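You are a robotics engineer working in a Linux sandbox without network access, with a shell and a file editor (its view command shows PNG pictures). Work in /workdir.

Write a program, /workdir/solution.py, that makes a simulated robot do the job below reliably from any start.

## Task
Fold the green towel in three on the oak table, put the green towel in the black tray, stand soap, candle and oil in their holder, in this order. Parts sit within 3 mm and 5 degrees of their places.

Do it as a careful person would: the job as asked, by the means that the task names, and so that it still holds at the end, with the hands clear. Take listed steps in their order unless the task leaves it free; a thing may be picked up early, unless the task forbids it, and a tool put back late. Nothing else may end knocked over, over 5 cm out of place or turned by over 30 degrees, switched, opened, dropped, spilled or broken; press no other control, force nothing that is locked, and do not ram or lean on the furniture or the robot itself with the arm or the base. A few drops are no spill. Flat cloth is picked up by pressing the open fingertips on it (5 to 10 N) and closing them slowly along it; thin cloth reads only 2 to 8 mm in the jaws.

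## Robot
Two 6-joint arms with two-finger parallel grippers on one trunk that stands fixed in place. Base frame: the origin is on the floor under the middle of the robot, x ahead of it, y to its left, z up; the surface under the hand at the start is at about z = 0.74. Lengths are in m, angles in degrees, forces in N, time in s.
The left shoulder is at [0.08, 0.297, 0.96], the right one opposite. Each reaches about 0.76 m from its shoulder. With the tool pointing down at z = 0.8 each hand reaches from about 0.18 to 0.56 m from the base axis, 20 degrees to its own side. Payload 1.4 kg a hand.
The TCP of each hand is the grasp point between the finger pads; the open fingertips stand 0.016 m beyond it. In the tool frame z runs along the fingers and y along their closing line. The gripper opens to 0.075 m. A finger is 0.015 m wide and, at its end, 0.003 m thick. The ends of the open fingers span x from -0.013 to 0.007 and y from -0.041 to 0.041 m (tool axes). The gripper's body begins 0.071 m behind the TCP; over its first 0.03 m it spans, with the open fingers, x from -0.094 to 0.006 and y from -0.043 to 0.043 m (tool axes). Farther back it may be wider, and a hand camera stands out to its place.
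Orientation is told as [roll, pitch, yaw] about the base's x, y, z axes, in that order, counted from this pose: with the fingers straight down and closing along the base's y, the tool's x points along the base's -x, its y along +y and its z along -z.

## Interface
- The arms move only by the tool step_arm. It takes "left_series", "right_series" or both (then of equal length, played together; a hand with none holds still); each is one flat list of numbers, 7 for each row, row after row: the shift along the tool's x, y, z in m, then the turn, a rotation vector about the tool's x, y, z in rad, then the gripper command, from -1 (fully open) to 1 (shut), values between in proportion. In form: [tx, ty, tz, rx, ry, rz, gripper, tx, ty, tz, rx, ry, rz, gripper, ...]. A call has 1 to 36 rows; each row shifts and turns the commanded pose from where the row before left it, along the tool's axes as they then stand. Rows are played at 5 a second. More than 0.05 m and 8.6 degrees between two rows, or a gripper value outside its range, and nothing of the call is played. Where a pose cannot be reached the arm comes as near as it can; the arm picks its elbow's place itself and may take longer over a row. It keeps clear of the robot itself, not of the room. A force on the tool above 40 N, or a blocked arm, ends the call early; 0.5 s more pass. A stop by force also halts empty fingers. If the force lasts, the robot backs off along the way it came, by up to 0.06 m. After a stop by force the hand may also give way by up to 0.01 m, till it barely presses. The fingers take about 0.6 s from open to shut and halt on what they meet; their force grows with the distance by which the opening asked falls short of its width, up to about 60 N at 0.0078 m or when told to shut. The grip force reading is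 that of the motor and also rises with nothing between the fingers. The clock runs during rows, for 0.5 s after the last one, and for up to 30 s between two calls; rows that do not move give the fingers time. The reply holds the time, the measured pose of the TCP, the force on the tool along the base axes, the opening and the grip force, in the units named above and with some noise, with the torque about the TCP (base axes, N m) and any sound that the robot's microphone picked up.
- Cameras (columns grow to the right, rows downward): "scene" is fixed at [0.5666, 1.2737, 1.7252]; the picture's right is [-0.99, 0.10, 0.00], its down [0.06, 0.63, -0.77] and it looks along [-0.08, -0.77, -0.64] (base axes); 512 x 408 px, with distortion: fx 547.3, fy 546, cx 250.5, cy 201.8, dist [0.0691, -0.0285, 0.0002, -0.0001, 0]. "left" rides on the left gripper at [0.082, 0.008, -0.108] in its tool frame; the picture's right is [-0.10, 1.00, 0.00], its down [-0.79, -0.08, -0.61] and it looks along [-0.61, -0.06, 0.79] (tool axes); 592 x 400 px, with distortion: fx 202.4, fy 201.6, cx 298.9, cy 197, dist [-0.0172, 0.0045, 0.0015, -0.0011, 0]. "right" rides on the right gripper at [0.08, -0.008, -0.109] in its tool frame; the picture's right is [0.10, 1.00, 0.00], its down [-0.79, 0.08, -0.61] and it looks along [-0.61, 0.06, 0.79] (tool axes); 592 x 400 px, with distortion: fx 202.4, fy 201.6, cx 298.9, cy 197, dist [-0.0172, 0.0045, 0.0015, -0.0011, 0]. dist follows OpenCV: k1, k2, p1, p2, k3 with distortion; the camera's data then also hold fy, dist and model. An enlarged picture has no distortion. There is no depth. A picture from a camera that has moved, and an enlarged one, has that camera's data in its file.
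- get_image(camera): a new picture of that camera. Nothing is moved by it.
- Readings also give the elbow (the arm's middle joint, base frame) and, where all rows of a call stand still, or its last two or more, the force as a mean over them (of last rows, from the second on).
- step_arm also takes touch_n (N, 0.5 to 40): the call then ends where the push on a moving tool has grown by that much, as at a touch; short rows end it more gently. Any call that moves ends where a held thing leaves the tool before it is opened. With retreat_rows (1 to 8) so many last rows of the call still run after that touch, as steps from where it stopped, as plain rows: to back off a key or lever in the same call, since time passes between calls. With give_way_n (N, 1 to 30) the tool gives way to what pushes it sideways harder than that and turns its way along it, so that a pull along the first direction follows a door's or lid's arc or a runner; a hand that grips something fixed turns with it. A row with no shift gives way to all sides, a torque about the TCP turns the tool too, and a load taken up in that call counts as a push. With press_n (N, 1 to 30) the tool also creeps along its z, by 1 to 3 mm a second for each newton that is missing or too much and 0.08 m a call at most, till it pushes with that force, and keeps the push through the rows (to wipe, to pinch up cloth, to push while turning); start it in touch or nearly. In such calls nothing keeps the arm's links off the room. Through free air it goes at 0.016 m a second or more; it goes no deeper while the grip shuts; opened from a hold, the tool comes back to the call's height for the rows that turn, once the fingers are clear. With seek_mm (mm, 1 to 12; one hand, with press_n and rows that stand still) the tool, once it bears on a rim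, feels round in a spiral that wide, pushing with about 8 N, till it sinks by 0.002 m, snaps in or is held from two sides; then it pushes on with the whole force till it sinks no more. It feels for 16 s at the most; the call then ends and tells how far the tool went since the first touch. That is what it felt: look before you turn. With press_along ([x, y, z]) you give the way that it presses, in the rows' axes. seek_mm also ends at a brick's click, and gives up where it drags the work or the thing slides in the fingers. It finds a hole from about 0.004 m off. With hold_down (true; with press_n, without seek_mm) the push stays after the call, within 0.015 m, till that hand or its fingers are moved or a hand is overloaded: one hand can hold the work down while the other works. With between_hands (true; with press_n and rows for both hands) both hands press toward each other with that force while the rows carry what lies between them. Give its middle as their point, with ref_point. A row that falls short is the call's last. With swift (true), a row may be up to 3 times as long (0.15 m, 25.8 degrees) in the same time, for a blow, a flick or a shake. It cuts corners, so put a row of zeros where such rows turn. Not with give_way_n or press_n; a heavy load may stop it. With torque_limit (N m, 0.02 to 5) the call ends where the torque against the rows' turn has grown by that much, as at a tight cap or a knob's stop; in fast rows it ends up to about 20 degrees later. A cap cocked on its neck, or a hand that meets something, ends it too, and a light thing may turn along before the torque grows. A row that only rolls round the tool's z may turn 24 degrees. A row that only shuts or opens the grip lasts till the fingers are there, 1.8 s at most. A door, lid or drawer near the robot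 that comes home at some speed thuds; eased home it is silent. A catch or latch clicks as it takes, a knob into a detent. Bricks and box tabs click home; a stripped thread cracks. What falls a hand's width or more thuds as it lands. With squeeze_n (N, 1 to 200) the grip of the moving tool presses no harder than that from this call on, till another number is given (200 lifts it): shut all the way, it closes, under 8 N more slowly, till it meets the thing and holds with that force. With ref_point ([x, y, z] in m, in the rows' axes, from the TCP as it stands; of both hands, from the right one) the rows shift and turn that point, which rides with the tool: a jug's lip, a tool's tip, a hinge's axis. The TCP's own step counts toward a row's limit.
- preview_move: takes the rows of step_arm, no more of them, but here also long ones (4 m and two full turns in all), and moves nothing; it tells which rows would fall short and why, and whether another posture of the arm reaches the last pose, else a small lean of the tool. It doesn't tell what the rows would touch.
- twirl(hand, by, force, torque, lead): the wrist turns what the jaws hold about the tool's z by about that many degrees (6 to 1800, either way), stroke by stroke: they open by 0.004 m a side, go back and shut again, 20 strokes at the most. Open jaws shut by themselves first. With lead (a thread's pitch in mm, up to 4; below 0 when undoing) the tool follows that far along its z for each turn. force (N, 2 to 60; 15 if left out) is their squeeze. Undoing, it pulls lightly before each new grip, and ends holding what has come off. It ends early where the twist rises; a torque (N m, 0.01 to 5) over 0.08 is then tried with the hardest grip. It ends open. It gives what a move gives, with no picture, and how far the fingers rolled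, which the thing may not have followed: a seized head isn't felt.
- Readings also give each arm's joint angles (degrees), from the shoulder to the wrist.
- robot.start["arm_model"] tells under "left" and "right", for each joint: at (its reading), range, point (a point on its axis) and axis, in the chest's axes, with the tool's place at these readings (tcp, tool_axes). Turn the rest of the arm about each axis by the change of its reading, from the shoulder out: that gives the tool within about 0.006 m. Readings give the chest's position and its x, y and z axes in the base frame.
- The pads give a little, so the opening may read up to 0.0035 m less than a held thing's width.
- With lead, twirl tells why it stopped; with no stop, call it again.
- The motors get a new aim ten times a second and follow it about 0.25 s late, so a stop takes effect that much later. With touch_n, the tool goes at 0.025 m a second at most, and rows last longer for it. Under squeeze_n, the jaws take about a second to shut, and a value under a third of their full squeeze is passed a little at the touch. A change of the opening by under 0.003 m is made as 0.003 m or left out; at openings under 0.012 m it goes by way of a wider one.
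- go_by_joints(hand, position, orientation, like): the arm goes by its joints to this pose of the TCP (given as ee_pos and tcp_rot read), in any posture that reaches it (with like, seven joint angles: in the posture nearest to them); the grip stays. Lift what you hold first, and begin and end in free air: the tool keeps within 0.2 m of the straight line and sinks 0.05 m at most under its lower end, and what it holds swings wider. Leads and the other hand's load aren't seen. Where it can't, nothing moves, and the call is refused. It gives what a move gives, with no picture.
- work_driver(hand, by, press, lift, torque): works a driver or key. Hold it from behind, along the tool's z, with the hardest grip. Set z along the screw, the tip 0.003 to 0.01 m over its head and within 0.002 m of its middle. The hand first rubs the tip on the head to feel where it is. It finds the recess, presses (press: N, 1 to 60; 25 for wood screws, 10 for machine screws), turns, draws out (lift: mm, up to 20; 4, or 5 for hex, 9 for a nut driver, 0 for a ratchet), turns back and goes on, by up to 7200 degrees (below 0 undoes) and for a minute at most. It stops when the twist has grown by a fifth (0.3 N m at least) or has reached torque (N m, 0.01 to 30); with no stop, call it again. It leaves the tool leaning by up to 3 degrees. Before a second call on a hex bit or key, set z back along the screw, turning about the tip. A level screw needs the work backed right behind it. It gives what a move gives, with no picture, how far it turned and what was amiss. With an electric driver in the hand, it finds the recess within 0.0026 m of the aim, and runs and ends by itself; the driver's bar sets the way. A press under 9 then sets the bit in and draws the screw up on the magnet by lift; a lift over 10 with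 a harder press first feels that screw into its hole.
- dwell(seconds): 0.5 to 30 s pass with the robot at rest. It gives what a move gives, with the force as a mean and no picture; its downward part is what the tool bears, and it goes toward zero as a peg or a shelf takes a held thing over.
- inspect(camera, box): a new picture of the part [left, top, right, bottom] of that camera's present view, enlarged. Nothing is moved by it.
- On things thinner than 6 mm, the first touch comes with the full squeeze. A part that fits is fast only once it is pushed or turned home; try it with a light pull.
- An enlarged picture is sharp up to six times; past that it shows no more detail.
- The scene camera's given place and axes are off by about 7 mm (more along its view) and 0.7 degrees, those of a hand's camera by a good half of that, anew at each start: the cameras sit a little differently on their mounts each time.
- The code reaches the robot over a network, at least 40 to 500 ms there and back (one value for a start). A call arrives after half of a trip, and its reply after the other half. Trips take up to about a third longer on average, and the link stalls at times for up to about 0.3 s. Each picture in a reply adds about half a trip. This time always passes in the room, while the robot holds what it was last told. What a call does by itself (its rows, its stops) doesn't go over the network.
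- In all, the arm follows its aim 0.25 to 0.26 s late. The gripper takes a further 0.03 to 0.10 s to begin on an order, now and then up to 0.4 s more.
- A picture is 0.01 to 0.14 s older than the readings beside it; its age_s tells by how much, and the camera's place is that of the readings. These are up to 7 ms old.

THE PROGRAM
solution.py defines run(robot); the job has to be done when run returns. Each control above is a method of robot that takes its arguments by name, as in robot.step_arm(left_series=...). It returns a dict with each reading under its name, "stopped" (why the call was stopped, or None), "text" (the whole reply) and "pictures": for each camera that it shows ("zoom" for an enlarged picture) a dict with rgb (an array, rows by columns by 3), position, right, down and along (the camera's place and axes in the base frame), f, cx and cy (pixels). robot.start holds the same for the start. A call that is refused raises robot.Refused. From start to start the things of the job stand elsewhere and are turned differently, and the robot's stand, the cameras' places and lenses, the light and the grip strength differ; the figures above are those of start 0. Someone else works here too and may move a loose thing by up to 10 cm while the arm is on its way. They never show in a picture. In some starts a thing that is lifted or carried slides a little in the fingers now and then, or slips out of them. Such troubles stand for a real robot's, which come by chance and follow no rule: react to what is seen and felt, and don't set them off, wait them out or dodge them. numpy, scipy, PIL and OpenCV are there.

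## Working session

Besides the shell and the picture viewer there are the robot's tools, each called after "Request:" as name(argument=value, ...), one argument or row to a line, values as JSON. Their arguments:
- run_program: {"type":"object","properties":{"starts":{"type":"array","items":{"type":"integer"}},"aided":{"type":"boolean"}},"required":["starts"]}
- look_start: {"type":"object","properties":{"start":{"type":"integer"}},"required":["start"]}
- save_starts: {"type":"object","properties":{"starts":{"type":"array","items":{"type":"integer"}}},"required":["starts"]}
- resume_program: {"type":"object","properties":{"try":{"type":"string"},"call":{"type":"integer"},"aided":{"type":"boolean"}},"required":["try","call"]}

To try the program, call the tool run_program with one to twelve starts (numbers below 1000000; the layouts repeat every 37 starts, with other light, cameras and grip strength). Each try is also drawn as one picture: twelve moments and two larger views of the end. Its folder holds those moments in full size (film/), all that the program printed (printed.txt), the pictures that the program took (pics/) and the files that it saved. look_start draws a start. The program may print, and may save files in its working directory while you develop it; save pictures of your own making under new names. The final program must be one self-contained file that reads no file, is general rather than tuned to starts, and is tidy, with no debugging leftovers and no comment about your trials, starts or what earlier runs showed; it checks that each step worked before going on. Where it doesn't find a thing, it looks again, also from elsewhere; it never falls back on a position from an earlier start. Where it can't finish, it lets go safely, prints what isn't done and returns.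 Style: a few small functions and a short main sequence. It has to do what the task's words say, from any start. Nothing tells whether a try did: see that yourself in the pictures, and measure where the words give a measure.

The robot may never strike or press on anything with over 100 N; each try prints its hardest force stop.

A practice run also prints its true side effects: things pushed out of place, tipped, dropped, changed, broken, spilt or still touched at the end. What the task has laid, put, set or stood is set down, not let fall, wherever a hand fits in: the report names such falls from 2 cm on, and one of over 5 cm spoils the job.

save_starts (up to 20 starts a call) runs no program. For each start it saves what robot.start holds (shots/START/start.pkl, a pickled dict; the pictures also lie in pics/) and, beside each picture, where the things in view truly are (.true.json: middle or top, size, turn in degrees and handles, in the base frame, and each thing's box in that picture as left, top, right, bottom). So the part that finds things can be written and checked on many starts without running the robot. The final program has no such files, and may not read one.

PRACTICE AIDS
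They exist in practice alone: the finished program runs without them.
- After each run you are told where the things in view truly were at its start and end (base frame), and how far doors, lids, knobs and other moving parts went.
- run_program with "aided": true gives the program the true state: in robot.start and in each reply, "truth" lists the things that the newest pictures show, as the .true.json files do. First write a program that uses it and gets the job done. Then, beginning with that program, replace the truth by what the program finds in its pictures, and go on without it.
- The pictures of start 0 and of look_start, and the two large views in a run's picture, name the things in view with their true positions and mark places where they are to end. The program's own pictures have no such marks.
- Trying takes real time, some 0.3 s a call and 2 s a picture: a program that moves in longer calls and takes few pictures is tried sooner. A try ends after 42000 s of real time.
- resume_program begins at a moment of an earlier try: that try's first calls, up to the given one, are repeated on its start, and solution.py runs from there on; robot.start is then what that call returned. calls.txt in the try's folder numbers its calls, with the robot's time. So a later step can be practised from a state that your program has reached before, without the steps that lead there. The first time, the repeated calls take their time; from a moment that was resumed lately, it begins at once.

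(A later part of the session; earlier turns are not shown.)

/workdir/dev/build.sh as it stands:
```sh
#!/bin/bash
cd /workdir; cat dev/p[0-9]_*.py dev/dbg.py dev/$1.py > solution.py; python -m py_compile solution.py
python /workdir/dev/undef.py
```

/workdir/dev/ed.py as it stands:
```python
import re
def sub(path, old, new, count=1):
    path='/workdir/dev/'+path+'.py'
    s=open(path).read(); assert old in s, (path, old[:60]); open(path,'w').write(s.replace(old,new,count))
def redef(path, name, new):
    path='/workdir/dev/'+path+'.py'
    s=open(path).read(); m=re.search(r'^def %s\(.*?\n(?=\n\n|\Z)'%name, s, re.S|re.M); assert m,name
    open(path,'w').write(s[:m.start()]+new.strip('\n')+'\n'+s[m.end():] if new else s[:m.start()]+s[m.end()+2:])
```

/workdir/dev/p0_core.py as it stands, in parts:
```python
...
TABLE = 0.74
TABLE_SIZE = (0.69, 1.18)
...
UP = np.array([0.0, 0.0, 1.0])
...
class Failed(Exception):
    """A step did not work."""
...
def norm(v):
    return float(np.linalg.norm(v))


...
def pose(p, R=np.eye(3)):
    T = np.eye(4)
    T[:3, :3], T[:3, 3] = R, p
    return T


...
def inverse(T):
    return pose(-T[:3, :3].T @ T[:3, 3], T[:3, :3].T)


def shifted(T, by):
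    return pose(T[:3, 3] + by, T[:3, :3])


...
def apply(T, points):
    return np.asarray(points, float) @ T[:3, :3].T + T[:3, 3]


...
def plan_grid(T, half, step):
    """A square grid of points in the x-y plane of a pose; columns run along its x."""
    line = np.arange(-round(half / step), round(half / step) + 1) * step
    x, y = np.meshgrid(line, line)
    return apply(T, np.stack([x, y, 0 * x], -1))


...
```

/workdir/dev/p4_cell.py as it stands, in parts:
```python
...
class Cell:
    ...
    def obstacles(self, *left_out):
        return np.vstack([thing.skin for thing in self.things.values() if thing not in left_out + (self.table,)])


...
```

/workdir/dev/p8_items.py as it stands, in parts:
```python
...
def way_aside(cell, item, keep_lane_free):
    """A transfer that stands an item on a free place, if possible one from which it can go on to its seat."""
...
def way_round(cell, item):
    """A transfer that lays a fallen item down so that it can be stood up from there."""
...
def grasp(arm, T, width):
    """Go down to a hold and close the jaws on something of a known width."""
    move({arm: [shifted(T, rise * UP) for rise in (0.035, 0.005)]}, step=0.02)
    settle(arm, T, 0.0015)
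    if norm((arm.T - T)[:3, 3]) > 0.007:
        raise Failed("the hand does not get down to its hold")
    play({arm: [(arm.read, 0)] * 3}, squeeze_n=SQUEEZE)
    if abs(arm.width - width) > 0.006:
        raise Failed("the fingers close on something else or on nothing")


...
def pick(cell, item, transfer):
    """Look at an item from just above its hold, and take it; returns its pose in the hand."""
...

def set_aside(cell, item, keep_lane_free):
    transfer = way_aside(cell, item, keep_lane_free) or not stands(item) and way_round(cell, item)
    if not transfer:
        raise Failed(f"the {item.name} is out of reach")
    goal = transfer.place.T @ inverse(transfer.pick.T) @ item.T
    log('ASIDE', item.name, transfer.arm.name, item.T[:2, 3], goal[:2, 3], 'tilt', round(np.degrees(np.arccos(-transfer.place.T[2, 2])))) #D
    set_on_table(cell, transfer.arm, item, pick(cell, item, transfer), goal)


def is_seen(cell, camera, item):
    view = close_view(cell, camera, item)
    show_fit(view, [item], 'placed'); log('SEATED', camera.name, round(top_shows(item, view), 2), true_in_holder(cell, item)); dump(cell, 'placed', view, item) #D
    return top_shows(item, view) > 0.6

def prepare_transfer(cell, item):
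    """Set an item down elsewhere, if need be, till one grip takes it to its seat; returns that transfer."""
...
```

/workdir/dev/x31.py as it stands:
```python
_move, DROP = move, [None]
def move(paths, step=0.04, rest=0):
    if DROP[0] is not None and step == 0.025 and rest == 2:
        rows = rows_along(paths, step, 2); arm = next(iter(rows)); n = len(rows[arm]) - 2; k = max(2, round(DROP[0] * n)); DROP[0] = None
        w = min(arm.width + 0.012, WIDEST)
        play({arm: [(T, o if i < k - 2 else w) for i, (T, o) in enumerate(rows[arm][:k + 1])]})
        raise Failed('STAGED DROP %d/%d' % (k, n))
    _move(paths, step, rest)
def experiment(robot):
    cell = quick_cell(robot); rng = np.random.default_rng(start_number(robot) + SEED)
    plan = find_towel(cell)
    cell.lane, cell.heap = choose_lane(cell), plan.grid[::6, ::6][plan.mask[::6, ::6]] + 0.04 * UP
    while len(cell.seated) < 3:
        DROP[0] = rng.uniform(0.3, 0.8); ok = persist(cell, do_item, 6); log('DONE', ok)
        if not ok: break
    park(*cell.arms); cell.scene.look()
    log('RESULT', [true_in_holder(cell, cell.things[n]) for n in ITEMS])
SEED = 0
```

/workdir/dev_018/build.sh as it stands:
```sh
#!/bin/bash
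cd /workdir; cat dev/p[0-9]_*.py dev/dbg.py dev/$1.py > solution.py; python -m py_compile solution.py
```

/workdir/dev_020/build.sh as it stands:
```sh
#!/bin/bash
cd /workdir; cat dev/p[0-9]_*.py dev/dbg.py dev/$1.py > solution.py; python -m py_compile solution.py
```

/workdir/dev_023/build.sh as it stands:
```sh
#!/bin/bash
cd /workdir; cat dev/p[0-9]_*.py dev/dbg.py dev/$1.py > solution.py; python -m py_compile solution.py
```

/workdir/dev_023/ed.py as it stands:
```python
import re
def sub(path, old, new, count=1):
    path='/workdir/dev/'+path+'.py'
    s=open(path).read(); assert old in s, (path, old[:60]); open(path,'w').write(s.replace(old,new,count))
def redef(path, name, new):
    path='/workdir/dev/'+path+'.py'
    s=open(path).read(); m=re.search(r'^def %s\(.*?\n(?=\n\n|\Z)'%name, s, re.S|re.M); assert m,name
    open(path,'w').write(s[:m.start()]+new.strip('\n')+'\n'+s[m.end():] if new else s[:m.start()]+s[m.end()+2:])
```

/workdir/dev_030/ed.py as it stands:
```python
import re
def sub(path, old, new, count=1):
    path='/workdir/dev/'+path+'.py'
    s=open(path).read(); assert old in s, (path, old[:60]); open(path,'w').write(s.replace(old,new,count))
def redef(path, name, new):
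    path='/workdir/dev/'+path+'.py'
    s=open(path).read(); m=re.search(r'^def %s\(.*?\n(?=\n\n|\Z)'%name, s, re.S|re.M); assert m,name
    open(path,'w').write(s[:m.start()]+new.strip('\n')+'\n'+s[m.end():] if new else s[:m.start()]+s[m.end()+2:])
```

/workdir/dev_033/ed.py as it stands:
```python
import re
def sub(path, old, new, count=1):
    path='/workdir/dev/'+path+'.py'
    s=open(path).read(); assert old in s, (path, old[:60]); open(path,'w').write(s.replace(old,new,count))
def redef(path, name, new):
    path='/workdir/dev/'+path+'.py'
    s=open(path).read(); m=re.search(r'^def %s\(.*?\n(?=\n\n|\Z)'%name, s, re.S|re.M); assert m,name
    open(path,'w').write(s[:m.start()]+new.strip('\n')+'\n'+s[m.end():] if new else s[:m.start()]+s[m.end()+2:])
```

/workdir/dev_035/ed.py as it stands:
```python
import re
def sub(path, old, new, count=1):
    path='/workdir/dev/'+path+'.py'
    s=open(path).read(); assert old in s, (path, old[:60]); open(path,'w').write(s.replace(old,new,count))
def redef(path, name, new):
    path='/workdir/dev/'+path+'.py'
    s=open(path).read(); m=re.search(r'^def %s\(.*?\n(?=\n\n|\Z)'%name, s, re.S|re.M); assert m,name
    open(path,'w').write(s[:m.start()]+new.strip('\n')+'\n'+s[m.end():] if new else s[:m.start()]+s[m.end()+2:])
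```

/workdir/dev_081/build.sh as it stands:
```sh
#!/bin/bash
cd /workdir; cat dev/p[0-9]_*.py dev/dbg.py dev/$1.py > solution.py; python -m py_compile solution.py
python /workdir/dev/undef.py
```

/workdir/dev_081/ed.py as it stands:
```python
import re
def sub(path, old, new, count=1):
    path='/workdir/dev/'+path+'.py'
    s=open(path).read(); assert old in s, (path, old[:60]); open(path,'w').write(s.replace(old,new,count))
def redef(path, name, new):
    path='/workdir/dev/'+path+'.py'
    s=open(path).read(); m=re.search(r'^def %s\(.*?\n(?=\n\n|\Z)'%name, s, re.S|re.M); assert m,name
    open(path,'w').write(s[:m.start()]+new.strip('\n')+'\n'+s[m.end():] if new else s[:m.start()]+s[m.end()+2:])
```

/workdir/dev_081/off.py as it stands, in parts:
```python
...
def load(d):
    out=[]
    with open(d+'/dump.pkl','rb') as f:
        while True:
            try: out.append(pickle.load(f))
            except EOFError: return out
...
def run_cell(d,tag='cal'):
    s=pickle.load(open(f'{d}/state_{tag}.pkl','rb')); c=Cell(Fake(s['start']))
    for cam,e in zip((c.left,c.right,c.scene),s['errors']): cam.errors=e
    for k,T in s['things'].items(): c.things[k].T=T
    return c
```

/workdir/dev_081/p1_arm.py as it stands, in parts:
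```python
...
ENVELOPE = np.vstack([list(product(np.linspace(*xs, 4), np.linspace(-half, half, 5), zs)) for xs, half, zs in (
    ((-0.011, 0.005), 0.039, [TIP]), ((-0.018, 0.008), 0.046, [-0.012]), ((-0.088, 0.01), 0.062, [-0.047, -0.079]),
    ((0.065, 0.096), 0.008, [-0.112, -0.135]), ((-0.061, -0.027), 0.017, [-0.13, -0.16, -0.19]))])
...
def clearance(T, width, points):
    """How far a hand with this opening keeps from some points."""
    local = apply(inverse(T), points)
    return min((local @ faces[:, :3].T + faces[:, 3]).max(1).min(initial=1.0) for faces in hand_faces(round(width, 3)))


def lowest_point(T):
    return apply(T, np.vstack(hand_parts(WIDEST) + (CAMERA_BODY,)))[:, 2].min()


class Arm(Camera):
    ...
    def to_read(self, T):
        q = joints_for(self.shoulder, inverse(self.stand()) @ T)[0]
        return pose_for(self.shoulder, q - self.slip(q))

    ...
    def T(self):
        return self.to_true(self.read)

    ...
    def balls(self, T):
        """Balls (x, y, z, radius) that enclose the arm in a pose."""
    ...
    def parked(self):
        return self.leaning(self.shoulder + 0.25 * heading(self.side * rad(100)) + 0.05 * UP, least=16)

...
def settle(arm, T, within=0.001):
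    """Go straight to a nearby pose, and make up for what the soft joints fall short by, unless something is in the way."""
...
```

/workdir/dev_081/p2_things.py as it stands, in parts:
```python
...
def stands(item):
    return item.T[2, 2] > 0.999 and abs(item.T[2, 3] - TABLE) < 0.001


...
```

```bash
cd /workdir; grep -v '^  #' runs/087_start45/log.txt | cut -c1-200 | head -50; ls runs/087_start45 | grep dbg | tr '\n' ' '
```

```text
START 45
TABLE [ 0.536 -0.158] -45.8
STATE cal call 0
find soap scene 0.81 1.0
find candle scene 1.0 1.0
find oil scene 0.73 1.0
find holder scene 0.83 1.0
SURVEY [-0.3 -0.9  0.  -0.5]
STRAIN 10.71
ASIDE soap left [0.637 0.243] [0.4  0.08] tilt 35
pick 1.0 [-0.1  1. ]
Trouble: STAGED DROP 10/17
FAILED STAGED DROP 10/17 ['do_item', 'draw_holder_near', 'make_room', 'set_aside', 'set_on_table', 'bring', 'move']
STATE fail call 22
find soap scene 0.8 1.0
examine soap [0. 0. 1.] [ 0.1  0.5  0.  -0.3]
find candle scene 1.0 1.0
examine candle [0. 0. 1.] [-0.1  0.3  0.5  0. ]
find oil scene 0.74 1.0
examine oil [0. 0. 1.] [ 0.7  0.3  0.  -0. ]
find holder scene 0.83 1.0
SURVEY [-0.3 -0.9  0.  -0.5]
STRAIN 10.71
holder 0.88 [ 0.3  0.5 -0.1] left true [-0.  -0.4 -0.1 -0.9]
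find holder scene 0.8 1.0
DRAWN [-0.13   0.011] [0.021 0.002] 20.62864891761548 2.3
Trouble: the holder has not come along
FAILED the holder has not come along ['do_item', 'draw_holder_near']
STATE fail call 67
find soap scene 0.8 1.0
examine soap [0. 0. 1.] [-0.1  0.6  0.  -0.3]
find candle scene 1.0 1.0
examine candle [0. 0. 1.] [0.7 1.  0.5 0. ]
find oil scene 0.73 1.0
examine oil [0. 0. 1.] [ 0.6  0.2  0.  -0. ]
find holder scene 0.8 1.0
SURVEY [0.8 0.7 0.  1. ]
STRAIN 10.71
holder 0.85 [-0.2 -0.  -0.3] left true [ 0.6  0.7 -0.3  0. ]
find holder scene 0.79 1.0
DRAWN [-0.13   0.011] [0.011 0.001] 9.800796237553355 1.73
PLAN soap left tilt 35 0.06 4.46
pick 1.0 [-0.5  0.7]
load 0.09 -12
Trouble: the soap has slid in the fingers
FAILED the soap has slid in the fingers ['do_item', 'stand_in_holder']
STATE fail call 127
find soap scene 0.83 1.0
examine soap [0. 0. 1.] [-0.4  0.4  0.   0.7]
find candle scene 0.87 1.0
dbg_01_pick.png dbg_02_examine.png dbg_03_examine.png dbg_04_examine.png dbg_05_examine.png dbg_06_examine.png dbg_07_examine.png dbg_08_seat.png dbg_09_ring.png dbg_10_examine.png dbg_11_examine.png dbg_12_examine.png dbg_13_examine.png dbg_14_examine.png dbg_15_examine.png dbg_16_seat.png dbg_17_ring.png dbg_18_pick.png dbg_19_held.png dbg_20_examine.png dbg_21_examine.png dbg_22_examine.png dbg_23_examine.png dbg_24_examine.png dbg_25_examine.png dbg_26_examine.png dbg_27_examine.png dbg_28_examine.png dbg_29_examine.png dbg_30_examine.png dbg_31_examine.png dbg_32_examine.png dbg_33_examine.png dbg_34_examine.png dbg_35_examine.png dbg_36_examine.png dbg_37_examine.png 
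```

```bash
cd /workdir; sed -n 1,60p dev/p1_arm.py; cat > dev/t76.py <<'E'
exec(open('/workdir/dev/off.py').read())
def cell_at(d,n):
    s=pickle.load(open(f'{d}/state_fail.{n}.pkl','rb')); c=run_cell(d,f'fail.{n}'); c.lane=s['lane']
    c.seated.update({c.things[k]:T for k,T in s['seated'].items()}); c.left.wall=c.right.wall=c.table.T@pose([TABLE_SIZE[0]/2,0,0])
    for a in c.arms: a.read=a.parked()
    return c
if sys.argv[0].endswith('t76.py'):
  for d,n,q,side in (('49',268,[-2.6, 43.7, 0.0, 90.6, 54.5, 93.2, -26.2],0),('51',191,[8.7, 61.2, 0.0, 82.6, 55.5, 49.2, 63.4],1)):
    c=cell_at('/workdir/runs/087_start'+d,n); oil=c.items[2]; tr=way_aside(c,oil,False); T=tr.pick.T
    E=apply(T,ENVELOPE); print(d,tr.arm.name,tr.cost,T[:3,3],T[:3,2],T[:3,1],'read',tr.arm.to_read(T)[:3,3],'low',lowest_point(T)-TABLE,ENVELOPE[E[:,2].argmin()],'clear',clearance(T,0.058,c.obstacles(oil)),'self',clearance(T,0.058,oil.skin))
    b=tr.arm.balls(T); print((b[:,2]-b[:,3]-TABLE).round(3), oil.T[:3,3], oil.T[:3,2])
E
python dev/t76.py; grep -B12 -m1 'force on' runs/087_start51/log.txt | cut -c1-150; ls runs/087_start51 runs/087_start49| grep pick | tr '\n' ' '
```

```text
# ---------------------------------------------------------------- cameras and arms

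TIP, WIDEST = 0.016, 0.075
CAMERA_PLACE = np.array([0.081, 0.0, -0.109])
DECK, POSTS = np.array([0.17, 0.44, 0.872]), np.array([[0.06, 0.3], [0.0, 0.0], [0.06, -0.3]])
ELBOW_ROOM = 0.012
USUAL_SAG = rad([0.3, 0.25, 0.6, 0.3])


class Camera:
    """Takes pictures and gives them their calibrated pose."""

    def __init__(self, robot, name, leeway):
        self.robot, self.name = robot, name
        self.leeway, self.errors = leeway, np.zeros(len(leeway))
        self.first = pose_of_picture(robot.start["pictures"][name])
        self.gains = white_balance(robot.start["pictures"][name])

    def look(self):
        return self.view_of(self.robot.get_image(camera=self.name)["pictures"][self.name])

    def zoom(self, view, points):
        """An enlarged picture of the part of the present view that holds some points."""
        pixels = np.clip(view.pixels(points), 0, view.size - 1)
        half = (view.size - 1) / 2 * np.clip((np.ptp(pixels, axis=0) / view.size).max(), 1 / 6, 1)
        middle = np.clip((pixels.min(0) + pixels.max(0)) / 2, half, view.size - 1 - half)
        reply = self.robot.inspect(camera=self.name, box=[int(v) for v in np.r_[middle - half, middle + half]])
        return self.view_of(reply["pictures"]["zoom"], view)

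    def view_of(self, picture, whole=None):
        view = View(picture, self.gains)
        view.source, view.lens = self, (whole or view).stated
        view.T = self.camera_pose(view)
        return view


class SceneCamera(Camera):
    def __init__(self, robot):
        super().__init__(robot, "scene", np.r_[0.007, 0.007, 0.012, rad([0.7, 0.7, 0.7, 1.5])])

    def camera_pose(self, view):
        return upright(0, self.errors[6]) @ self.first @ motion(self.errors) @ inverse(self.first) @ view.stated


def gravity_loads(q):
    """How hard gravity turns the four joints that carry the hand, each on a scale of about one."""
    pitch = q[1] + q[2] + q[3] + FOREARM_KINK - np.pi
    hand = -0.8 * np.sin(pitch) - 0.1 * np.cos(pitch)
    fore = np.sin(q[1] + q[2]) + 0.35 * hand
    return np.array([np.sin(q[1]) + 0.6 * fore, fore, hand, -np.sin(q[4]) * np.cos(pitch)])


def hand_parts(width):
    """The two fingers and the body of the gripper, as corners of convex shapes in the tool frame."""
    finger = np.array([[x, width / 2 + y, z] for z, xs, thick in (
        (TIP, (-0.011, 0.005), 0.003), (-0.04, (-0.025, 0.011), 0.017), (-0.064, (-0.03, 0.011), 0.021))
        for x in xs for y in (0, thick)])
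    return finger, finger * [1, -1, 1], np.array(list(product((-0.094, 0.01), (-0.043, 0.043), (-0.067, -0.1))))
49 left 2.8077990113634512 [0.389 0.35  0.78 ] [-0.197  0.066 -0.978] [ 0.387  0.922 -0.016] read [0.402 0.343 0.776] low 0.021353532391757968 [-0.011  0.039  0.016] clear 0.004579903834127461 self 0.012588243776947537
[0.175 0.222 0.268 0.315 0.361 0.333 0.305 0.277 0.242 0.211 0.137 0.148 0.067 0.041 0.015 0.139 0.129] [0.35  0.365 0.755] [ 0.851 -0.351  0.391]
51 right 2.8917572776376588 [ 0.4   -0.107  0.762] [-0.35   0.614 -0.707] [ 0.869  0.495 -0.   ] read [ 0.403 -0.107  0.761] low 0.0030649711574555205 [-0.088 -0.062 -0.047] clear 0.04265715034541431 self 0.012658521436673318
[ 0.175  0.206  0.237  0.268  0.299  0.266  0.233  0.2    0.159  0.123  0.043  0.064 -0.     0.008 -0.003  0.103  0.123] [ 0.375 -0.064  0.756] [ 0.495 -0.869  0.   ]
  #178 t=311/289 R2 [ 0.305 -0.014  0.768] w57.8 F[-4 -3 10]    
  #179 t=312/290 R2 [ 0.305 -0.014  0.767] w57.8 F[0 1 9]    
  #180 t=315/293 R3 [ 0.309 -0.006  0.766] w31.3 F[-3 -1  8] {'squeeze_n': 30}   
  #181 t=316/294 R2 [ 0.308 -0.016  0.776] w31.3 F[ 1  1 -2]    
  #182 t=320/297 R18 [ 0.411 -0.111  0.785] w31.3 F[ 0  0 -1]    
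  #183 t=324/300 R16 [ 0.411 -0.111  0.765] w31.3 F[-2 -2  1] {'press_n': 3, 'press_along': [0.03844122629053468, -0.03091534758264415, 0.998782515568
  #184 t=326/302 R7 [ 0.411 -0.111  0.765] w31.3 F[-1  0  6] {'press_n': 3, 'press_along': [0.0384554438457264, -0.031116861566347662, 0.9987757104399
  #185 t=328/303 R3 [ 0.411 -0.111  0.766] w43.2 F[0 0 0] {'squeeze_n': 200}   
  #186 t=330/304 R4 [ 0.41  -0.113  0.833] w43.2 F[ 3  2 -1]    
ASIDE oil right [ 0.38  -0.066] [ 0.4 -0.1] tilt 45
  #187 t=334/307 R11 [ 0.409 -0.107  0.833] w75.1 F[0 0 1]    
pick 0.71 [-4.5  2.4]
  #190 t=336/309 R4 [ 0.403 -0.107  0.767] w58.1 F[-1  0  1]  stopped in row 4 (right hand): the force on the tool passed its limit at 40 N (the readi
dbg_01_pick.png dbg_08_pick.png dbg_09_pick.png dbg_10_pick.png dbg_18_pick.png dbg_23_pick.png dbg_29_pick.png dbg_32_pick.png dbg_35_pick.png dbg_36_pick.png dbg_37_pick.png dbg_01_pick.png dbg_08_pick.png dbg_09_pick.png dbg_13_pick.png dbg_18_pick.png dbg_22_pick.png dbg_25_pick.png dbg_26_pick.png dbg_29_pick.png dbg_30_pick.png 
```

```bash
cd /workdir/dev; python - <<'E'
from ed import *
sub('p8_items','''    move({arm: [shifted(T, rise * UP) for rise in (0.035, 0.005)]}, step=0.02)
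    settle(arm, T, 0.0015)''','''    move({arm: [shifted(T, 0.035 * UP)]}, step=0.02)
    move({arm: [shifted(T, 0.005 * UP)]}, step=0.006)
    settle(arm, T, 0.0015)''')
redef('p8_items','set_aside','''def set_aside(cell, item, keep_lane_free):
    """Set an item down on a free place; if no hand gets at it, clear away its nearest loose neighbour for the next try."""
    gaps = {loose: norm(loose.middle - item.middle) for loose in cell.items if loose not in cell.seated}
    for loose in sorted(gaps, key=gaps.get):
        transfer = gaps[loose] < 0.13 and (way_aside(cell, loose, keep_lane_free) or not stands(loose) and way_round(cell, loose))
        if transfer:
            goal = transfer.place.T @ inverse(transfer.pick.T) @ loose.T
            log('ASIDE', loose.name, transfer.arm.name, loose.T[:2, 3], goal[:2, 3], 'tilt', round(np.degrees(np.arccos(-transfer.place.T[2, 2])))) #D
            set_on_table(cell, transfer.arm, loose, pick(cell, loose, transfer), goal)
            break
    if not transfer or loose is not item:
        raise Failed(f"the {item.name} is out of reach")
''')
E
cat > t77.py <<'E'
exec(open('/workdir/dev/t76.py').read())
def log(*a): print(*a)
def pick(*a): pass
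def set_on_table(cell,arm,item,held,T): item.T=T
c=cell_at('/workdir/runs/087_start45',sorted(int(f.split('.')[-2]) for f in glob.glob('/workdir/runs/087_start45/state_fail.*.pkl'))[-1])
c.heap=plan_grid(pose([0.514,-0.1,TABLE+0.04]),0.1,0.01).reshape(-1,3)
for i in range(5):
    try: tr=prepare_transfer(c,c.items[0]); print('OK',tr.cost); break
    except Failed as e: print(e)
E
cd ..; time python dev/t77.py
```

```text
ASIDE candle left [0.499 0.108] [0.4  0.08] tilt 5
the soap is out of reach
ASIDE soap left [0.551 0.138] [0.52 0.11] tilt 15
OK 2.597285683215726
real	0m4.533s
user	0m4.625s
sys	0m0.060s
```

```bash
cd /workdir; grep -n 'make_room\|set_aside\|grasp(' dev/p[0-9]*.py; sed -i 's/^SEED = 0/SEED = 1000 * 0/' dev/x31.py; dev/build.sh x31
```

```text
dev/p8_items.py:121:def grasp(arm, T, width):
dev/p8_items.py:153:        grasp(arm, item.T @ grip, hold.width)
dev/p8_items.py:261:def set_aside(cell, item, keep_lane_free):
dev/p8_items.py:287:        set_aside(cell, item, False)
dev/p8_items.py:330:def make_room(cell, points):
dev/p8_items.py:336:                set_aside(cell, item, False)
dev/p8_items.py:360:    make_room(cell, np.vstack([apply(goal, holder.own_skin), apply(goal @ grip, ENVELOPE), apply(T, ENVELOPE)]))
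dev/p8_items.py:364:    grasp(arm, holder.T @ grip, RING_WIDTH[name])
dev/p9_main.py:14:            set_aside(cell, item, True)
```

Request:
run_program(
  starts=[45,56,57,58,59,60,61,62,63,64,65,66],
  aided=true,
)

```text
start 45: the program ran to its end; ended at 608 s after 317 calls; force stops 0; side effects: none; picture: runs/088_start45/film.png
truly, at the start (base frame, m): green towel middle [0.514, -0.101, 0.768], its own corners [[0.476, 0.019, 0.748], [0.55, -0.053, 0.743], [0.563, -0.238, 0.743], [0.589, -0.06, 0.743]], 19% lying open; oak table top [0.534, -0.152, 0.74], turned 45.0 degrees; guest tray top [0.209, -0.346, 0.745], turned -117.0 degrees; stone holder middle [0.771, 0.251, 0.755], turned 135.0 degrees; guest soap middle [0.642, 0.251, 0.77], turned 148.0 degrees; votive candle middle [0.506, 0.114, 0.767], turned -49.0 degrees; bath oil middle [0.453, 0.194, 0.782], turned 94.0 degrees; black tray middle [0.209, -0.346, 0.751], turned -117.0 degrees
truly, at the end (base frame, m): green towel middle [0.514, -0.101, 0.768], its own corners [[0.476, 0.019, 0.748], [0.55, -0.053, 0.743], [0.563, -0.238, 0.743], [0.589, -0.06, 0.743]], 19% lying open; guest tray top [0.209, -0.346, 0.745], turned -117.0 degrees; stone holder middle [0.652, 0.261, 0.755], turned 124.0 degrees; guest soap middle [0.623, 0.241, 0.786], turned 41.0 degrees; votive candle middle [0.685, 0.249, 0.783], turned 34.0 degrees; bath oil middle [0.651, 0.301, 0.798], turned 71.0 degrees; black tray middle [0.209, -0.346, 0.751], turned -117.0 degrees

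start 56: the program ran to its end; ended at 354 s after 263 calls; force stops 0; side effects: none; picture: runs/088_start56/film.png
truly, at the start (base frame, m): green towel middle [0.542, 0.024, 0.771], its own corners [[0.433, 0.098, 0.744], [0.535, 0.091, 0.743], [0.67, -0.049, 0.743], [0.543, 0.086, 0.761]], 18% lying open; oak table top [0.535, 0.02, 0.74], turned 90.0 degrees; guest tray top [0.411, -0.373, 0.745], turned -69.0 degrees; stone holder middle [0.498, 0.36, 0.755], turned 26.0 degrees; guest soap middle [0.306, 0.487, 0.77], turned 32.0 degrees; votive candle middle [0.403, 0.526, 0.767], turned 161.0 degrees; bath oil middle [0.297, 0.278, 0.782], turned 68.0 degrees
truly, at the end (base frame, m): green towel middle [0.543, 0.032, 0.766], its own corners [[0.436, 0.097, 0.744], [0.513, 0.096, 0.743], [0.675, -0.045, 0.75], [0.508, 0.085, 0.75]], 22% lying open; oak table top [0.535, 0.02, 0.74], turned 90.0 degrees; guest tray top [0.411, -0.373, 0.745], turned -69.0 degrees; stone holder middle [0.498, 0.36, 0.755], turned 26.0 degrees; guest soap middle [0.483, 0.392, 0.786], turned 25.0 degrees; votive candle middle [0.482, 0.33, 0.783], turned -137.0 degrees; bath oil middle [0.537, 0.356, 0.798], turned -154.0 degrees

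start 57: the program ran to its end; ended at 346 s after 199 calls; force stops 0; side effects: none; picture: runs/088_start57/film.png
truly, at the start (base frame, m): green towel middle [0.535, -0.011, 0.767], its own corners [[0.423, 0.062, 0.757], [0.543, 0.038, 0.743], [0.638, -0.113, 0.743], [0.548, 0.044, 0.743]], 20% lying open; oak table top [0.585, -0.03, 0.74], turned 90.0 degrees; guest tray top [0.482, -0.352, 0.745], turned -103.0 degrees; stone holder middle [0.589, 0.181, 0.755], turned 109.0 degrees; guest soap middle [0.285, 0.407, 0.77], turned -149.0 degrees; votive candle middle [0.361, 0.151, 0.767], turned 83.0 degrees; bath oil middle [0.451, 0.228, 0.782], turned -89.0 degrees; black tray middle [0.482, -0.352, 0.751], turned -103.0 degrees
truly, at the end (base frame, m): green towel middle [0.535, -0.011, 0.767], its own corners [[0.423, 0.062, 0.757], [0.543, 0.038, 0.743], [0.638, -0.113, 0.743], [0.548, 0.044, 0.743]], 20% lying open; oak table top [0.585, -0.03, 0.74], turned 90.0 degrees; guest tray top [0.482, -0.352, 0.745], turned -103.0 degrees; stone holder middle [0.59, 0.181, 0.755], turned 109.0 degrees; guest soap middle [0.556, 0.17, 0.786], turned 109.0 degrees; votive candle middle [0.619, 0.162, 0.783], turned 59.0 degrees; bath oil middle [0.598, 0.219, 0.798], turned -6.0 degrees

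start 58: the program ran to its end; ended at 1027 s after 580 calls; force stops 0; side effects: none; picture: runs/088_start58/film.png
truly, at the start (base frame, m): green towel middle [0.503, 0.191, 0.768], its own corners [[0.401, 0.265, 0.745], [0.505, 0.252, 0.743], [0.629, 0.117, 0.743], [0.541, 0.252, 0.743]], 19% lying open; guest tray top [0.505, -0.233, 0.745], turned -103.0 degrees; stone holder middle [0.589, 0.544, 0.755], turned 175.0 degrees; guest soap middle [0.372, 0.333, 0.77], turned 121.0 degrees; votive candle middle [0.46, 0.564, 0.767], turned -11.0 degrees; bath oil middle [0.317, 0.602, 0.782], turned 137.0 degrees; black tray middle [0.505, -0.233, 0.751], turned -103.0 degrees
truly, at the end (base frame, m): green towel middle [0.503, 0.193, 0.767], its own corners [[0.395, 0.264, 0.747], [0.497, 0.259, 0.743], [0.628, 0.117, 0.743], [0.541, 0.252, 0.743]], 20% lying open; guest tray top [0.505, -0.233, 0.745], turned -103.0 degrees; stone holder middle [0.59, 0.546, 0.755], turned 175.0 degrees; guest soap middle [0.586, 0.511, 0.786], turned 93.0 degrees; votive candle middle [0.62, 0.565, 0.783], turned -156.0 degrees; bath oil middle [0.559, 0.569, 0.798], turned 140.0 degrees

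start 59: the program ran to its end; ended at 368 s after 245 calls; force stops 0; side effects: none; picture: runs/088_start59/film.png
truly, at the start (base frame, m): green towel middle [0.53, -0.266, 0.769], its own corners [[0.424, -0.198, 0.745], [0.516, -0.21, 0.743], [0.641, -0.357, 0.745], [0.522, -0.209, 0.743]], 20% lying open; oak table top [0.585, -0.23, 0.74], turned 90.0 degrees; guest tray top [0.541, -0.504, 0.745], turned -101.0 degrees; stone holder middle [0.58, 0.238, 0.755], turned -51.0 degrees; guest soap middle [0.315, 0.177, 0.77], turned 5.0 degrees; votive candle middle [0.385, 0.124, 0.767], turned -1.0 degrees; bath oil middle [0.49, 0.075, 0.782], turned -47.0 degrees; black pebble middle [0.41, 0.631, 0.748], turned -93.0 degrees; red pebble middle [0.495, 0.638, 0.749], turned -95.0 degrees; grey pebble middle [0.411, 0.774, 0.749], turned -86.0 degrees; black tray middle [0.541, -0.504, 0.751], turned -101.0 degrees
truly, at the end (base frame, m): green towel middle [0.53, -0.266, 0.769], its own corners [[0.424, -0.198, 0.745], [0.516, -0.21, 0.743], [0.641, -0.357, 0.745], [0.522, -0.209, 0.743]], 20% lying open; oak table top [0.585, -0.23, 0.74], turned 90.0 degrees; guest tray top [0.541, -0.504, 0.745], turned -101.0 degrees; stone holder middle [0.58, 0.238, 0.755], turned -51.0 degrees; guest soap middle [0.608, 0.261, 0.786], turned -51.0 degrees; votive candle middle [0.547, 0.246, 0.783], turned 25.0 degrees; bath oil middle [0.585, 0.199, 0.798], turned -74.0 degrees

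start 60: the program ran to its end; ended at 493 s after 256 calls; force stops 0; side effects: none; picture: runs/088_start60/film.png
truly, at the start (base frame, m): green towel middle [0.461, -0.379, 0.766], its own corners [[0.346, -0.325, 0.747], [0.449, -0.325, 0.743], [0.585, -0.444, 0.744], [0.461, -0.332, 0.743]], 21% lying open; oak table top [0.485, -0.33, 0.74], turned 90.0 degrees; guest tray top [0.418, -0.668, 0.745], turned -106.0 degrees; stone holder middle [0.507, -0.05, 0.755], turned -3.0 degrees; guest soap middle [0.317, 0.039, 0.77], turned 68.0 degrees; votive candle middle [0.264, -0.177, 0.767], turned 121.0 degrees; bath oil middle [0.334, -0.046, 0.782], turned 57.0 degrees; black tray middle [0.418, -0.668, 0.751], turned -106.0 degrees
truly, at the end (base frame, m): green towel middle [0.461, -0.379, 0.766], its own corners [[0.346, -0.325, 0.747], [0.449, -0.325, 0.743], [0.585, -0.444, 0.744], [0.461, -0.332, 0.743]], 21% lying open; oak table top [0.485, -0.33, 0.74], turned 90.0 degrees; guest tray top [0.418, -0.668, 0.745], turned -106.0 degrees; stone holder middle [0.507, -0.05, 0.755], turned -3.0 degrees; guest soap middle [0.509, -0.014, 0.786], turned -3.0 degrees; votive candle middle [0.477, -0.069, 0.783], turned 124.0 degrees; bath oil middle [0.539, -0.072, 0.798], turned 45.0 degrees; black pebble middle [0.31, 0.531, 0.748], turned -93.0 degrees; grey pebble middle [0.311, 0.674, 0.749], turned -86.0 degrees

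start 61: the program ran to its end; ended at 365 s after 244 calls; force stops 0; side effects: none; picture: runs/088_start61/film.png
truly, at the start (base frame, m): green towel middle [0.46, 0.047, 0.766], its own corners [[0.345, 0.109, 0.748], [0.44, 0.112, 0.743], [0.586, -0.03, 0.743], [0.456, 0.113, 0.747]], 20% lying open; oak table top [0.485, 0.07, 0.74], turned 90.0 degrees; guest tray top [0.352, -0.344, 0.745], turned -95.0 degrees; stone holder middle [0.45, 0.545, 0.755], turned 66.0 degrees; guest soap middle [0.367, 0.377, 0.77], turned -162.0 degrees; votive candle middle [0.289, 0.521, 0.767], turned 123.0 degrees; bath oil middle [0.2, 0.476, 0.782], turned 176.0 degrees
truly, at the end (base frame, m): green towel middle [0.46, 0.047, 0.766], its own corners [[0.345, 0.109, 0.748], [0.44, 0.112, 0.743], [0.586, -0.03, 0.743], [0.456, 0.113, 0.747]], 20% lying open; oak table top [0.485, 0.07, 0.74], turned 90.0 degrees; guest tray top [0.352, -0.344, 0.745], turned -95.0 degrees; stone holder middle [0.45, 0.545, 0.755], turned 65.0 degrees; guest soap middle [0.418, 0.56, 0.786], turned -115.0 degrees; votive candle middle [0.457, 0.512, 0.783], turned 48.0 degrees; bath oil middle [0.482, 0.567, 0.798], turned -146.0 degrees

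start 62: the program ran to its end; ended at 370 s after 233 calls; force stops 0; side effects: none; picture: runs/088_start62/film.png
truly, at the start (base frame, m): green towel middle [0.556, -0.229, 0.77], its own corners [[0.508, -0.111, 0.745], [0.586, -0.183, 0.743], [0.615, -0.359, 0.743], [0.601, -0.186, 0.743]], 18% lying open; oak table top [0.585, -0.23, 0.74], turned 90.0 degrees; guest tray top [0.46, -0.55, 0.745], turned -106.0 degrees; stone holder middle [0.65, 0.079, 0.755], turned -125.0 degrees; guest soap middle [0.316, 0.167, 0.77], turned -110.0 degrees; votive candle middle [0.46, 0.071, 0.767], turned 149.0 degrees; bath oil middle [0.46, 0.278, 0.782], turned 73.0 degrees; black pebble middle [0.41, 0.631, 0.748], turned -93.0 degrees; red pebble middle [0.495, 0.638, 0.749], turned -95.0 degrees; grey pebble middle [0.411, 0.774, 0.749], turned -86.0 degrees; black tray middle [0.46, -0.55, 0.751], turned -106.0 degrees
truly, at the end (base frame, m): green towel middle [0.556, -0.229, 0.77], its own corners [[0.508, -0.111, 0.745], [0.586, -0.183, 0.743], [0.615, -0.359, 0.743], [0.601, -0.186, 0.743]], 18% lying open; guest tray top [0.46, -0.55, 0.745], turned -106.0 degrees; stone holder middle [0.614, 0.1, 0.755], turned -139.0 degrees; guest soap middle [0.637, 0.074, 0.786], turned -139.0 degrees; votive candle middle [0.622, 0.135, 0.783], turned 8.0 degrees; bath oil middle [0.575, 0.094, 0.798], turned 104.0 degrees

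start 63: the program ran to its end; ended at 548 s after 353 calls; force stops 0; side effects: none; picture: runs/088_start63/film.png
truly, at the start (base frame, m): green towel middle [0.476, -0.023, 0.763], its own corners [[0.377, 0.067, 0.749], [0.475, 0.03, 0.744], [0.567, -0.144, 0.743], [0.505, 0.031, 0.743]], 25% lying open; oak table top [0.485, -0.03, 0.74], turned 90.0 degrees; guest tray top [0.454, -0.39, 0.745], turned -109.0 degrees; stone holder middle [0.531, 0.456, 0.755], turned 40.0 degrees; guest soap middle [0.304, 0.257, 0.77], turned 95.0 degrees; votive candle middle [0.457, 0.267, 0.767], turned 12.0 degrees; bath oil middle [0.391, 0.318, 0.782], turned 170.0 degrees
truly, at the end (base frame, m): green towel middle [0.476, -0.023, 0.763], its own corners [[0.377, 0.067, 0.749], [0.475, 0.03, 0.744], [0.567, -0.144, 0.743], [0.505, 0.031, 0.743]], 25% lying open; guest tray top [0.454, -0.39, 0.745], turned -109.0 degrees; stone holder middle [0.531, 0.456, 0.755], turned 40.0 degrees; guest soap middle [0.508, 0.483, 0.786], turned -141.0 degrees; votive candle middle [0.523, 0.422, 0.783], turned 137.0 degrees; bath oil middle [0.57, 0.461, 0.798], turned -41.0 degrees

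start 64: the program ran to its end; ended at 266 s after 189 calls; force stops 0; side effects: none; picture: runs/088_start64/film.png
truly, at the start (base frame, m): green towel middle [0.538, -0.196, 0.767], its own corners [[0.48, -0.08, 0.751], [0.565, -0.143, 0.743], [0.603, -0.332, 0.743], [0.598, -0.142, 0.743]], 20% lying open; oak table top [0.535, -0.18, 0.74], turned 90.0 degrees; guest tray top [0.43, -0.54, 0.745], turned -103.0 degrees; stone holder middle [0.566, 0.143, 0.755], turned 157.0 degrees; guest soap middle [0.295, 0.076, 0.77], turned 9.0 degrees; votive candle middle [0.412, 0.205, 0.767], turned -159.0 degrees; bath oil middle [0.523, 0.269, 0.782], turned 99.0 degrees; black pebble middle [0.36, 0.681, 0.748], turned -93.0 degrees; red pebble middle [0.445, 0.688, 0.749], turned -95.0 degrees; black tray middle [0.43, -0.54, 0.751], turned -103.0 degrees; grey pebble middle [0.361, 0.824, 0.749], turned -86.0 degrees
truly, at the end (base frame, m): green towel middle [0.538, -0.196, 0.767], its own corners [[0.48, -0.08, 0.751], [0.565, -0.143, 0.743], [0.603, -0.332, 0.743], [0.598, -0.142, 0.743]], 20% lying open; guest tray top [0.43, -0.54, 0.745], turned -103.0 degrees; stone holder middle [0.566, 0.143, 0.755], turned 157.0 degrees; guest soap middle [0.552, 0.111, 0.786], turned -22.0 degrees; votive candle middle [0.6, 0.151, 0.783], turned -167.0 degrees; bath oil middle [0.543, 0.175, 0.798], turned 41.0 degrees

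start 65: the program ran to its end; ended at 906 s after 535 calls; force stops 0; side effects: none; picture: runs/088_start65/film.png
truly, at the start (base frame, m): green towel middle [0.514, -0.077, 0.768], its own corners [[0.439, 0.024, 0.748], [0.53, -0.015, 0.743], [0.614, -0.188, 0.743], [0.525, -0.015, 0.761]], 18% lying open; oak table top [0.535, -0.08, 0.74], turned 90.0 degrees; guest tray top [0.5, -0.436, 0.745], turned -100.0 degrees; stone holder middle [0.47, 0.228, 0.755], turned 43.0 degrees; guest soap middle [0.278, 0.403, 0.77], turned -136.0 degrees; votive candle middle [0.386, 0.372, 0.767], turned -126.0 degrees; bath oil middle [0.314, 0.278, 0.782], turned 146.0 degrees
truly, at the end (base frame, m): green towel middle [0.514, -0.077, 0.768], its own corners [[0.439, 0.024, 0.748], [0.53, -0.015, 0.743], [0.614, -0.188, 0.743], [0.525, -0.015, 0.761]], 18% lying open; guest tray top [0.5, -0.436, 0.745], turned -100.0 degrees; stone holder middle [0.47, 0.228, 0.755], turned 43.0 degrees; guest soap middle [0.446, 0.254, 0.786], turned -137.0 degrees; votive candle middle [0.463, 0.193, 0.783], turned -104.0 degrees; bath oil middle [0.364, 0.535, 0.746], turned -90.0 degrees

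start 66: the program ran to its end; ended at 515 s after 358 calls; force stops 0; side effects: none; picture: runs/088_start66/film.png
truly, at the start (base frame, m): green towel middle [0.433, 0.174, 0.769], its own corners [[0.34, 0.258, 0.748], [0.43, 0.236, 0.743], [0.551, 0.085, 0.743], [0.46, 0.244, 0.743]], 18% lying open; oak table top [0.485, 0.17, 0.74], turned 90.0 degrees; guest tray top [0.375, -0.187, 0.745], turned -68.0 degrees; stone holder middle [0.33, 0.415, 0.755], turned -9.0 degrees; guest soap middle [0.407, 0.639, 0.77], turned -24.0 degrees; votive candle middle [0.483, 0.529, 0.767], turned 58.0 degrees; bath oil middle [0.52, 0.645, 0.782], turned 152.0 degrees; black tray middle [0.375, -0.187, 0.751], turned -68.0 degrees
truly, at the end (base frame, m): green towel middle [0.433, 0.174, 0.769], its own corners [[0.34, 0.258, 0.748], [0.43, 0.236, 0.743], [0.551, 0.085, 0.743], [0.46, 0.244, 0.743]], 18% lying open; guest tray top [0.375, -0.187, 0.745], turned -68.0 degrees; stone holder middle [0.33, 0.415, 0.755], turned -9.0 degrees; guest soap middle [0.335, 0.451, 0.786], turned -10.0 degrees; votive candle middle [0.298, 0.399, 0.783], turned -48.0 degrees; bath oil middle [0.36, 0.389, 0.798], turned 56.0 degrees
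```

```bash
cd /workdir; for d in runs/088_start{45,58,63,65,66}; do echo "== $d"; grep -E '^(FAILED|DONE|examine|ASIDE|RESULT)' $d/log.txt | grep -v 'examine.*\[0. 0. 1.\]' | sed -E "s/\['do_item.*//" | cut -c1-100 | tr '\n' '|' | tr -s ' '; echo; done; grep -h RESULT runs/08[78]_*/log.txt | cut -c1-150
```

```text
== runs/088_start45
ASIDE soap left [0.637 0.243] [0.4 0.08] tilt 35|FAILED STAGED DROP 10/17 |examine soap [-0.96 -0.29 0. ] [ 0.5 0.4 0. -0.4]|FAILED the holder has not come along |examine soap [-0.29 0.96 0. ] [ 0.4 0.1 0. 89.6]|ASIDE soap left [0.551 0.118] [0.416 0.105] tilt 20|ASIDE soap left [0.417 0.104] [0.4 0.08] tilt 45|DONE True|FAILED STAGED DROP 7/13 |FAILED the candle is not where it was |DONE True|FAILED STAGED DROP 9/13 |DONE True|RESULT [('soap', ([-0.4, -0.2]), (0.016), (-83.0)), ('candle', ([-0.2, 0.2]), (0.0155), (-90.0)), (|
== runs/088_start58
FAILED STAGED DROP 5/12 |examine soap [0.75 0.66 0. ] [-0.3 -0.4 0. 0.1]|ASIDE soap left [0.44 0.362] [0.454 0.409] tilt 0|ASIDE soap left [0.454 0.41 ] [0.46 0.38] tilt 45|FAILED a move was stopped: stopped in row 7 (left hand): the held thing left the tool; the commanded|FAILED a move was stopped: stopped in row 8 (left hand): the held thing left the tool; the commanded|examine soap [0.91 0.36 0.21] [ -0.4 -0.2 0.5 -85.7]|ASIDE soap left [0.555 0.438] [0.454 0.409] tilt 15|ASIDE soap left [0.453 0.411] [0.46 0.38] tilt 45|FAILED the fingers close on something else or on nothing |examine soap [-0.13 0.99 0. ] [-0.7 0.5 0. 89.4]|ASIDE soap left [0.479 0.436] [0.419 0.468] tilt 0|ASIDE soap left [0.418 0.469] [0.43 0.44] tilt 45|FAILED the soap has slid in the fingers |DONE True|FAILED STAGED DROP 7/9 |examine candle [ 0.97 -0.24 0. ] [ 0.2 0.3 0. -0. ]|ASIDE candle left [0.483 0.579] [0.386 0.524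] tilt 15|ASIDE candle left [0.386 0.528] [0.4 0.5] tilt 45|FAILED the candle has slid in the fingers |FAILED the candle has slid in the fingers |DONE True|FAILED STAGED DROP 5/11 |FAILED the oil has slid in the fingers |DONE True|RESULT [('soap', ([ 0.9, -0.2]), (0.016), (-82.0)), ('candle', ([-0. , -0.7]), (0.0155), (29.0)), ('|
== runs/088_start63
FAILED STAGED DROP 12/21 |DONE True|FAILED the oil is not to be seen |examine oil [ 0.51 -0.46 0.73] [ 1. 4.4 -2. 0. ]|FAILED STAGED DROP 15/19 |examine oil [ 0.41 -0.91 -0.07] [ 2.4 1.9 -3.8 -0. ]|DONE True|FAILED the oil is not to be seen |examine oil [ 0.42 -0.9 -0.09] [ 2.5 1.6 -3.5 0. ]|ASIDE oil left [0.378 0.303] [0.464 0.302] tilt 5|FAILED STAGED DROP 2/6 |examine oil [ 0.41 -0.91 -0.07] [ 2.6 2.2 -3.9 0. ]|ASIDE oil left [0.379 0.304] [0.464 0.302] tilt 0|ASIDE oil left [0.463 0.301] [0.46 0.26] tilt 45|FAILED the oil has slid in the fingers |DONE True|RESULT [('soap', ([-0.3, 0.1]), (0.016), (-1.0)), ('candle', ([ 0.2, -0.1]), (0.0155), (-83.0)), ('|
== runs/088_start65
FAILED STAGED DROP 4/12 |examine soap [ 0.92 -0.38 0. ] [-0.2 0.3 0. -1.6]|examine oil [-0.18 0.08 0.98] [ 3. -2.2 2.7 0. ]|ASIDE soap left [0.29 0.39] [0.45 0.468] tilt 0|ASIDE soap left [0.451 0.468] [0.46 0.44] tilt 55|DONE True|FAILED STAGED DROP 7/12 |examine oil [-0.17 0.07 0.98] [ 1.8 -1. 8.1 0. ]|DONE True|FAILED STAGED DROP 6/12 |examine oil [ 1. -0. 0.04] [ 7.4 2.4 -14.6 -0. ]|FAILED the oil is out of reach |examine oil [ 1. 0. -0.01] [ 7.3 2.5 -14.6 -0. ]|FAILED the oil is out of reach |examine oil [ 1. -0.01 0.06] [ 6.7 2.3 -14.5 -0. ]|FAILED the oil is out of reach |examine oil [ 1. 0. -0.02] [ 8.2 2.3 -14.2 -0. ]|FAILED the oil is out of reach |examine oil [ 1. 0. -0.] [ 8. 2.6 -14.6 -0. ]|FAILED the oil is out of reach |DONE False|RESULT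 [('soap', ([ 0.2, -0. ]), (0.016), (0.0)), ('candle', ([-0.8, -0. ]), (0.0155), (33.0)), ('oi|
== runs/088_start66
FAILED STAGED DROP 7/9 |examine soap [-0.26 -0.97 0. ] [-0.8 -0.6 0. -0.1]|ASIDE soap left [0.378 0.528] [0.351 0.583] tilt 20|ASIDE soap left [0.351 0.582] [0.37 0.56] tilt 50|FAILED the soap has slid in the fingers |FAILED the soap has slid in the fingers |DONE True|FAILED STAGED DROP 8/13 |examine candle [-0.71 -0.7 0. ] [-0.3 0.4 0. -0. ]|ASIDE candle left [0.464 0.521] [0.37 0.56] tilt 50|DONE True|FAILED STAGED DROP 5/14 |examine oil [-0.28 -0.96 0. ] [-0.1 1.3 0.5 -0. ]|ASIDE oil left [0.511 0.588] [0.37 0.56] tilt 45|FAILED the oil is not where it was |examine oil [-0.13 -0.99 0. ] [-0.3 1.5 0.5 -0. ]|ASIDE oil left [0.525 0.66 ] [0.37 0.56] tilt 45|DONE True|RESULT [('soap', ([-0.7, 0.9]), (0.016), (-1.0)), ('candle', ([-0.9, -0. ]), (0.0155), (-39.0)), ('|
RESULT [('soap', ([0.7, 0.3]), (0.016), (0.0)), ('candle', ([1.1, 0.5]), (0.0155), (-35.0)), ('oil', ([0.3, 0.7]), (0.016), (-15.0))]
RESULT [('soap', ([-1.,  0.]), (0.016), (-1.0)), ('candle', ([-0.1,  1.1]), (0.0155), (-34.0)), ('oil', ([-0.9, -0.5]), (0.016), (35.0))]
RESULT [('soap', ([-0.8,  0.6]), (0.016), (1.0)), ('candle', ([ 0.1, -0.1]), (0.0155), (-31.0)), ('oil', ([0.8, 0.3]), (0.016), (46.0))]
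RESULT [('soap', ([-45. , 107.1]), (0.0), (26.0)), ('candle', ([-12.6, 223.2]), (-0.0005), (7.0)), ('oil', ([ 22.2, 222.2]), (0.0), (-30.0))]
RESULT [('soap', ([ 0.6, -0.4]), (0.016), (0.0)), ('candle', ([ 0.8, -0.7]), (0.0155), (-46.0)), ('oil', ([ 0.6, -1. ]), (0.016), (13.0))]
RESULT [('soap', ([-1.1, -0.8]), (0.016), (1.0)), ('candle', ([-0.4, -0.5]), (0.0155), (-31.0)), ('oil', ([-0.7, -0.4]), (0.016), (-69.0))]
RESULT [('soap', ([ 0.1, -0.9]), (0.016), (-75.0)), ('candle', ([1. , 0.1]), (0.0155), (-13.0)), ('oil', ([-0.1,  0.5]), (0.016), (-76.0))]
RESULT [('soap', ([-0.6,  0.6]), (0.016), (0.0)), ('candle', ([0.6, 0.3]), (0.0155), (-8.0)), ('oil', ([ 0.4, -0.8]), (0.016), (44.0))]
RESULT [('soap', ([ 0.1, -0.3]), (0.016), (1.0)), ('candle', ([0.3, 0.2]), (0.0155), (-61.0)), ('oil', ([ 0.3, -0.4]), (0.016), (55.0))]
RESULT [('soap', ([ 0.6, -0.9]), (0.016), (0.0)), ('candle', ([ 1.6, -0.5]), (0.0155), (55.0)), ('oil', ([ 0.6, -0.2]), (0.016), (-64.0))]
RESULT [('soap', ([-0.2, -0. ]), (0.016), (-76.0)), ('candle', ([0.4, 0.8]), (0.0155), (-16.0)), ('oil', ([0.1, 0.1]), (0.016), (-89.0))]
RESULT [('soap', ([-0.7, -0.6]), (0.016), (0.0)), ('candle', ([ 0.2, -0.5]), (0.0155), (-42.0)), ('oil', ([-0.4, -1. ]), (0.016), (64.0))]
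RESULT [('soap', ([-0.4, -0.2]), (0.016), (-83.0)), ('candle', ([-0.2,  0.2]), (0.0155), (-90.0)), ('oil', ([ 0.7, -0.9]), (0.016), (-53.0))]
RESULT [('soap', ([ 0.5, -0.1]), (0.016), (-1.0)), ('candle', ([0.7, 0.9]), (0.0155), (17.0)), ('oil', ([ 0.3, -0.1]), (0.016), (0.0))]
RESULT [('soap', ([0.7, 0.3]), (0.016), (0.0)), ('candle', ([ 0.8, -0.4]), (0.0155), (-50.0)), ('oil', ([0.3, 0.7]), (0.016), (65.0))]
RESULT [('soap', ([ 0.9, -0.2]), (0.016), (-82.0)), ('candle', ([-0. , -0.7]), (0.0155), (29.0)), ('oil', ([-0.1,  0.4]), (0.016), (-35.0))]
RESULT [('soap', ([-0.3,  0.8]), (0.016), (0.0)), ('candle', ([1.2, 0.2]), (0.0155), (76.0)), ('oil', ([ 0.5, -0.1]), (0.016), (-23.0))]
RESULT [('soap', ([0.1, 0.7]), (0.016), (0.0)), ('candle', ([-0.8,  0.3]), (0.0155), (-53.0)), ('oil', ([0.1, 0.3]), (0.016), (48.0))]
RESULT [('soap', ([ 0.1, -0.1]), (0.016), (0.0)), ('candle', ([1.3, 0.5]), (0.0155), (-17.0)), ('oil', ([0.5, 0.9]), (0.016), (-31.0))]
RESULT [('soap', ([-0.3, -0.7]), (0.016), (0.0)), ('candle', ([-0.8, -0.4]), (0.0155), (-33.0)), ('oil', ([ 0.4, -0.5]), (0.016), (63.0))]
RESULT [('soap', ([-0.3,  0.1]), (0.016), (-1.0)), ('candle', ([ 0.2, -0.1]), (0.0155), (-83.0)), ('oil', ([ 0.1, -0.6]), (0.016), (-81.0))]
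RESULT [('soap', ([ 0.4, -0.5]), (0.016), (1.0)), ('candle', ([0. , 0.2]), (0.0155), (36.0)), ('oil', ([0.7, 0.1]), (0.016), (64.0))]
RESULT [('soap', ([ 0.2, -0. ]), (0.016), (0.0)), ('candle', ([-0.8, -0. ]), (0.0155), (33.0)), ('oil', ([ 98.9, 317.4]), (-0.036), (47.0))]
RESULT [('soap', ([-0.7,  0.9]), (0.016), (-1.0)), ('candle', ([-0.9, -0. ]), (0.0155), (-39.0)), ('oil', ([ 0.7, -0.4]), (0.016), (65.0))]
```

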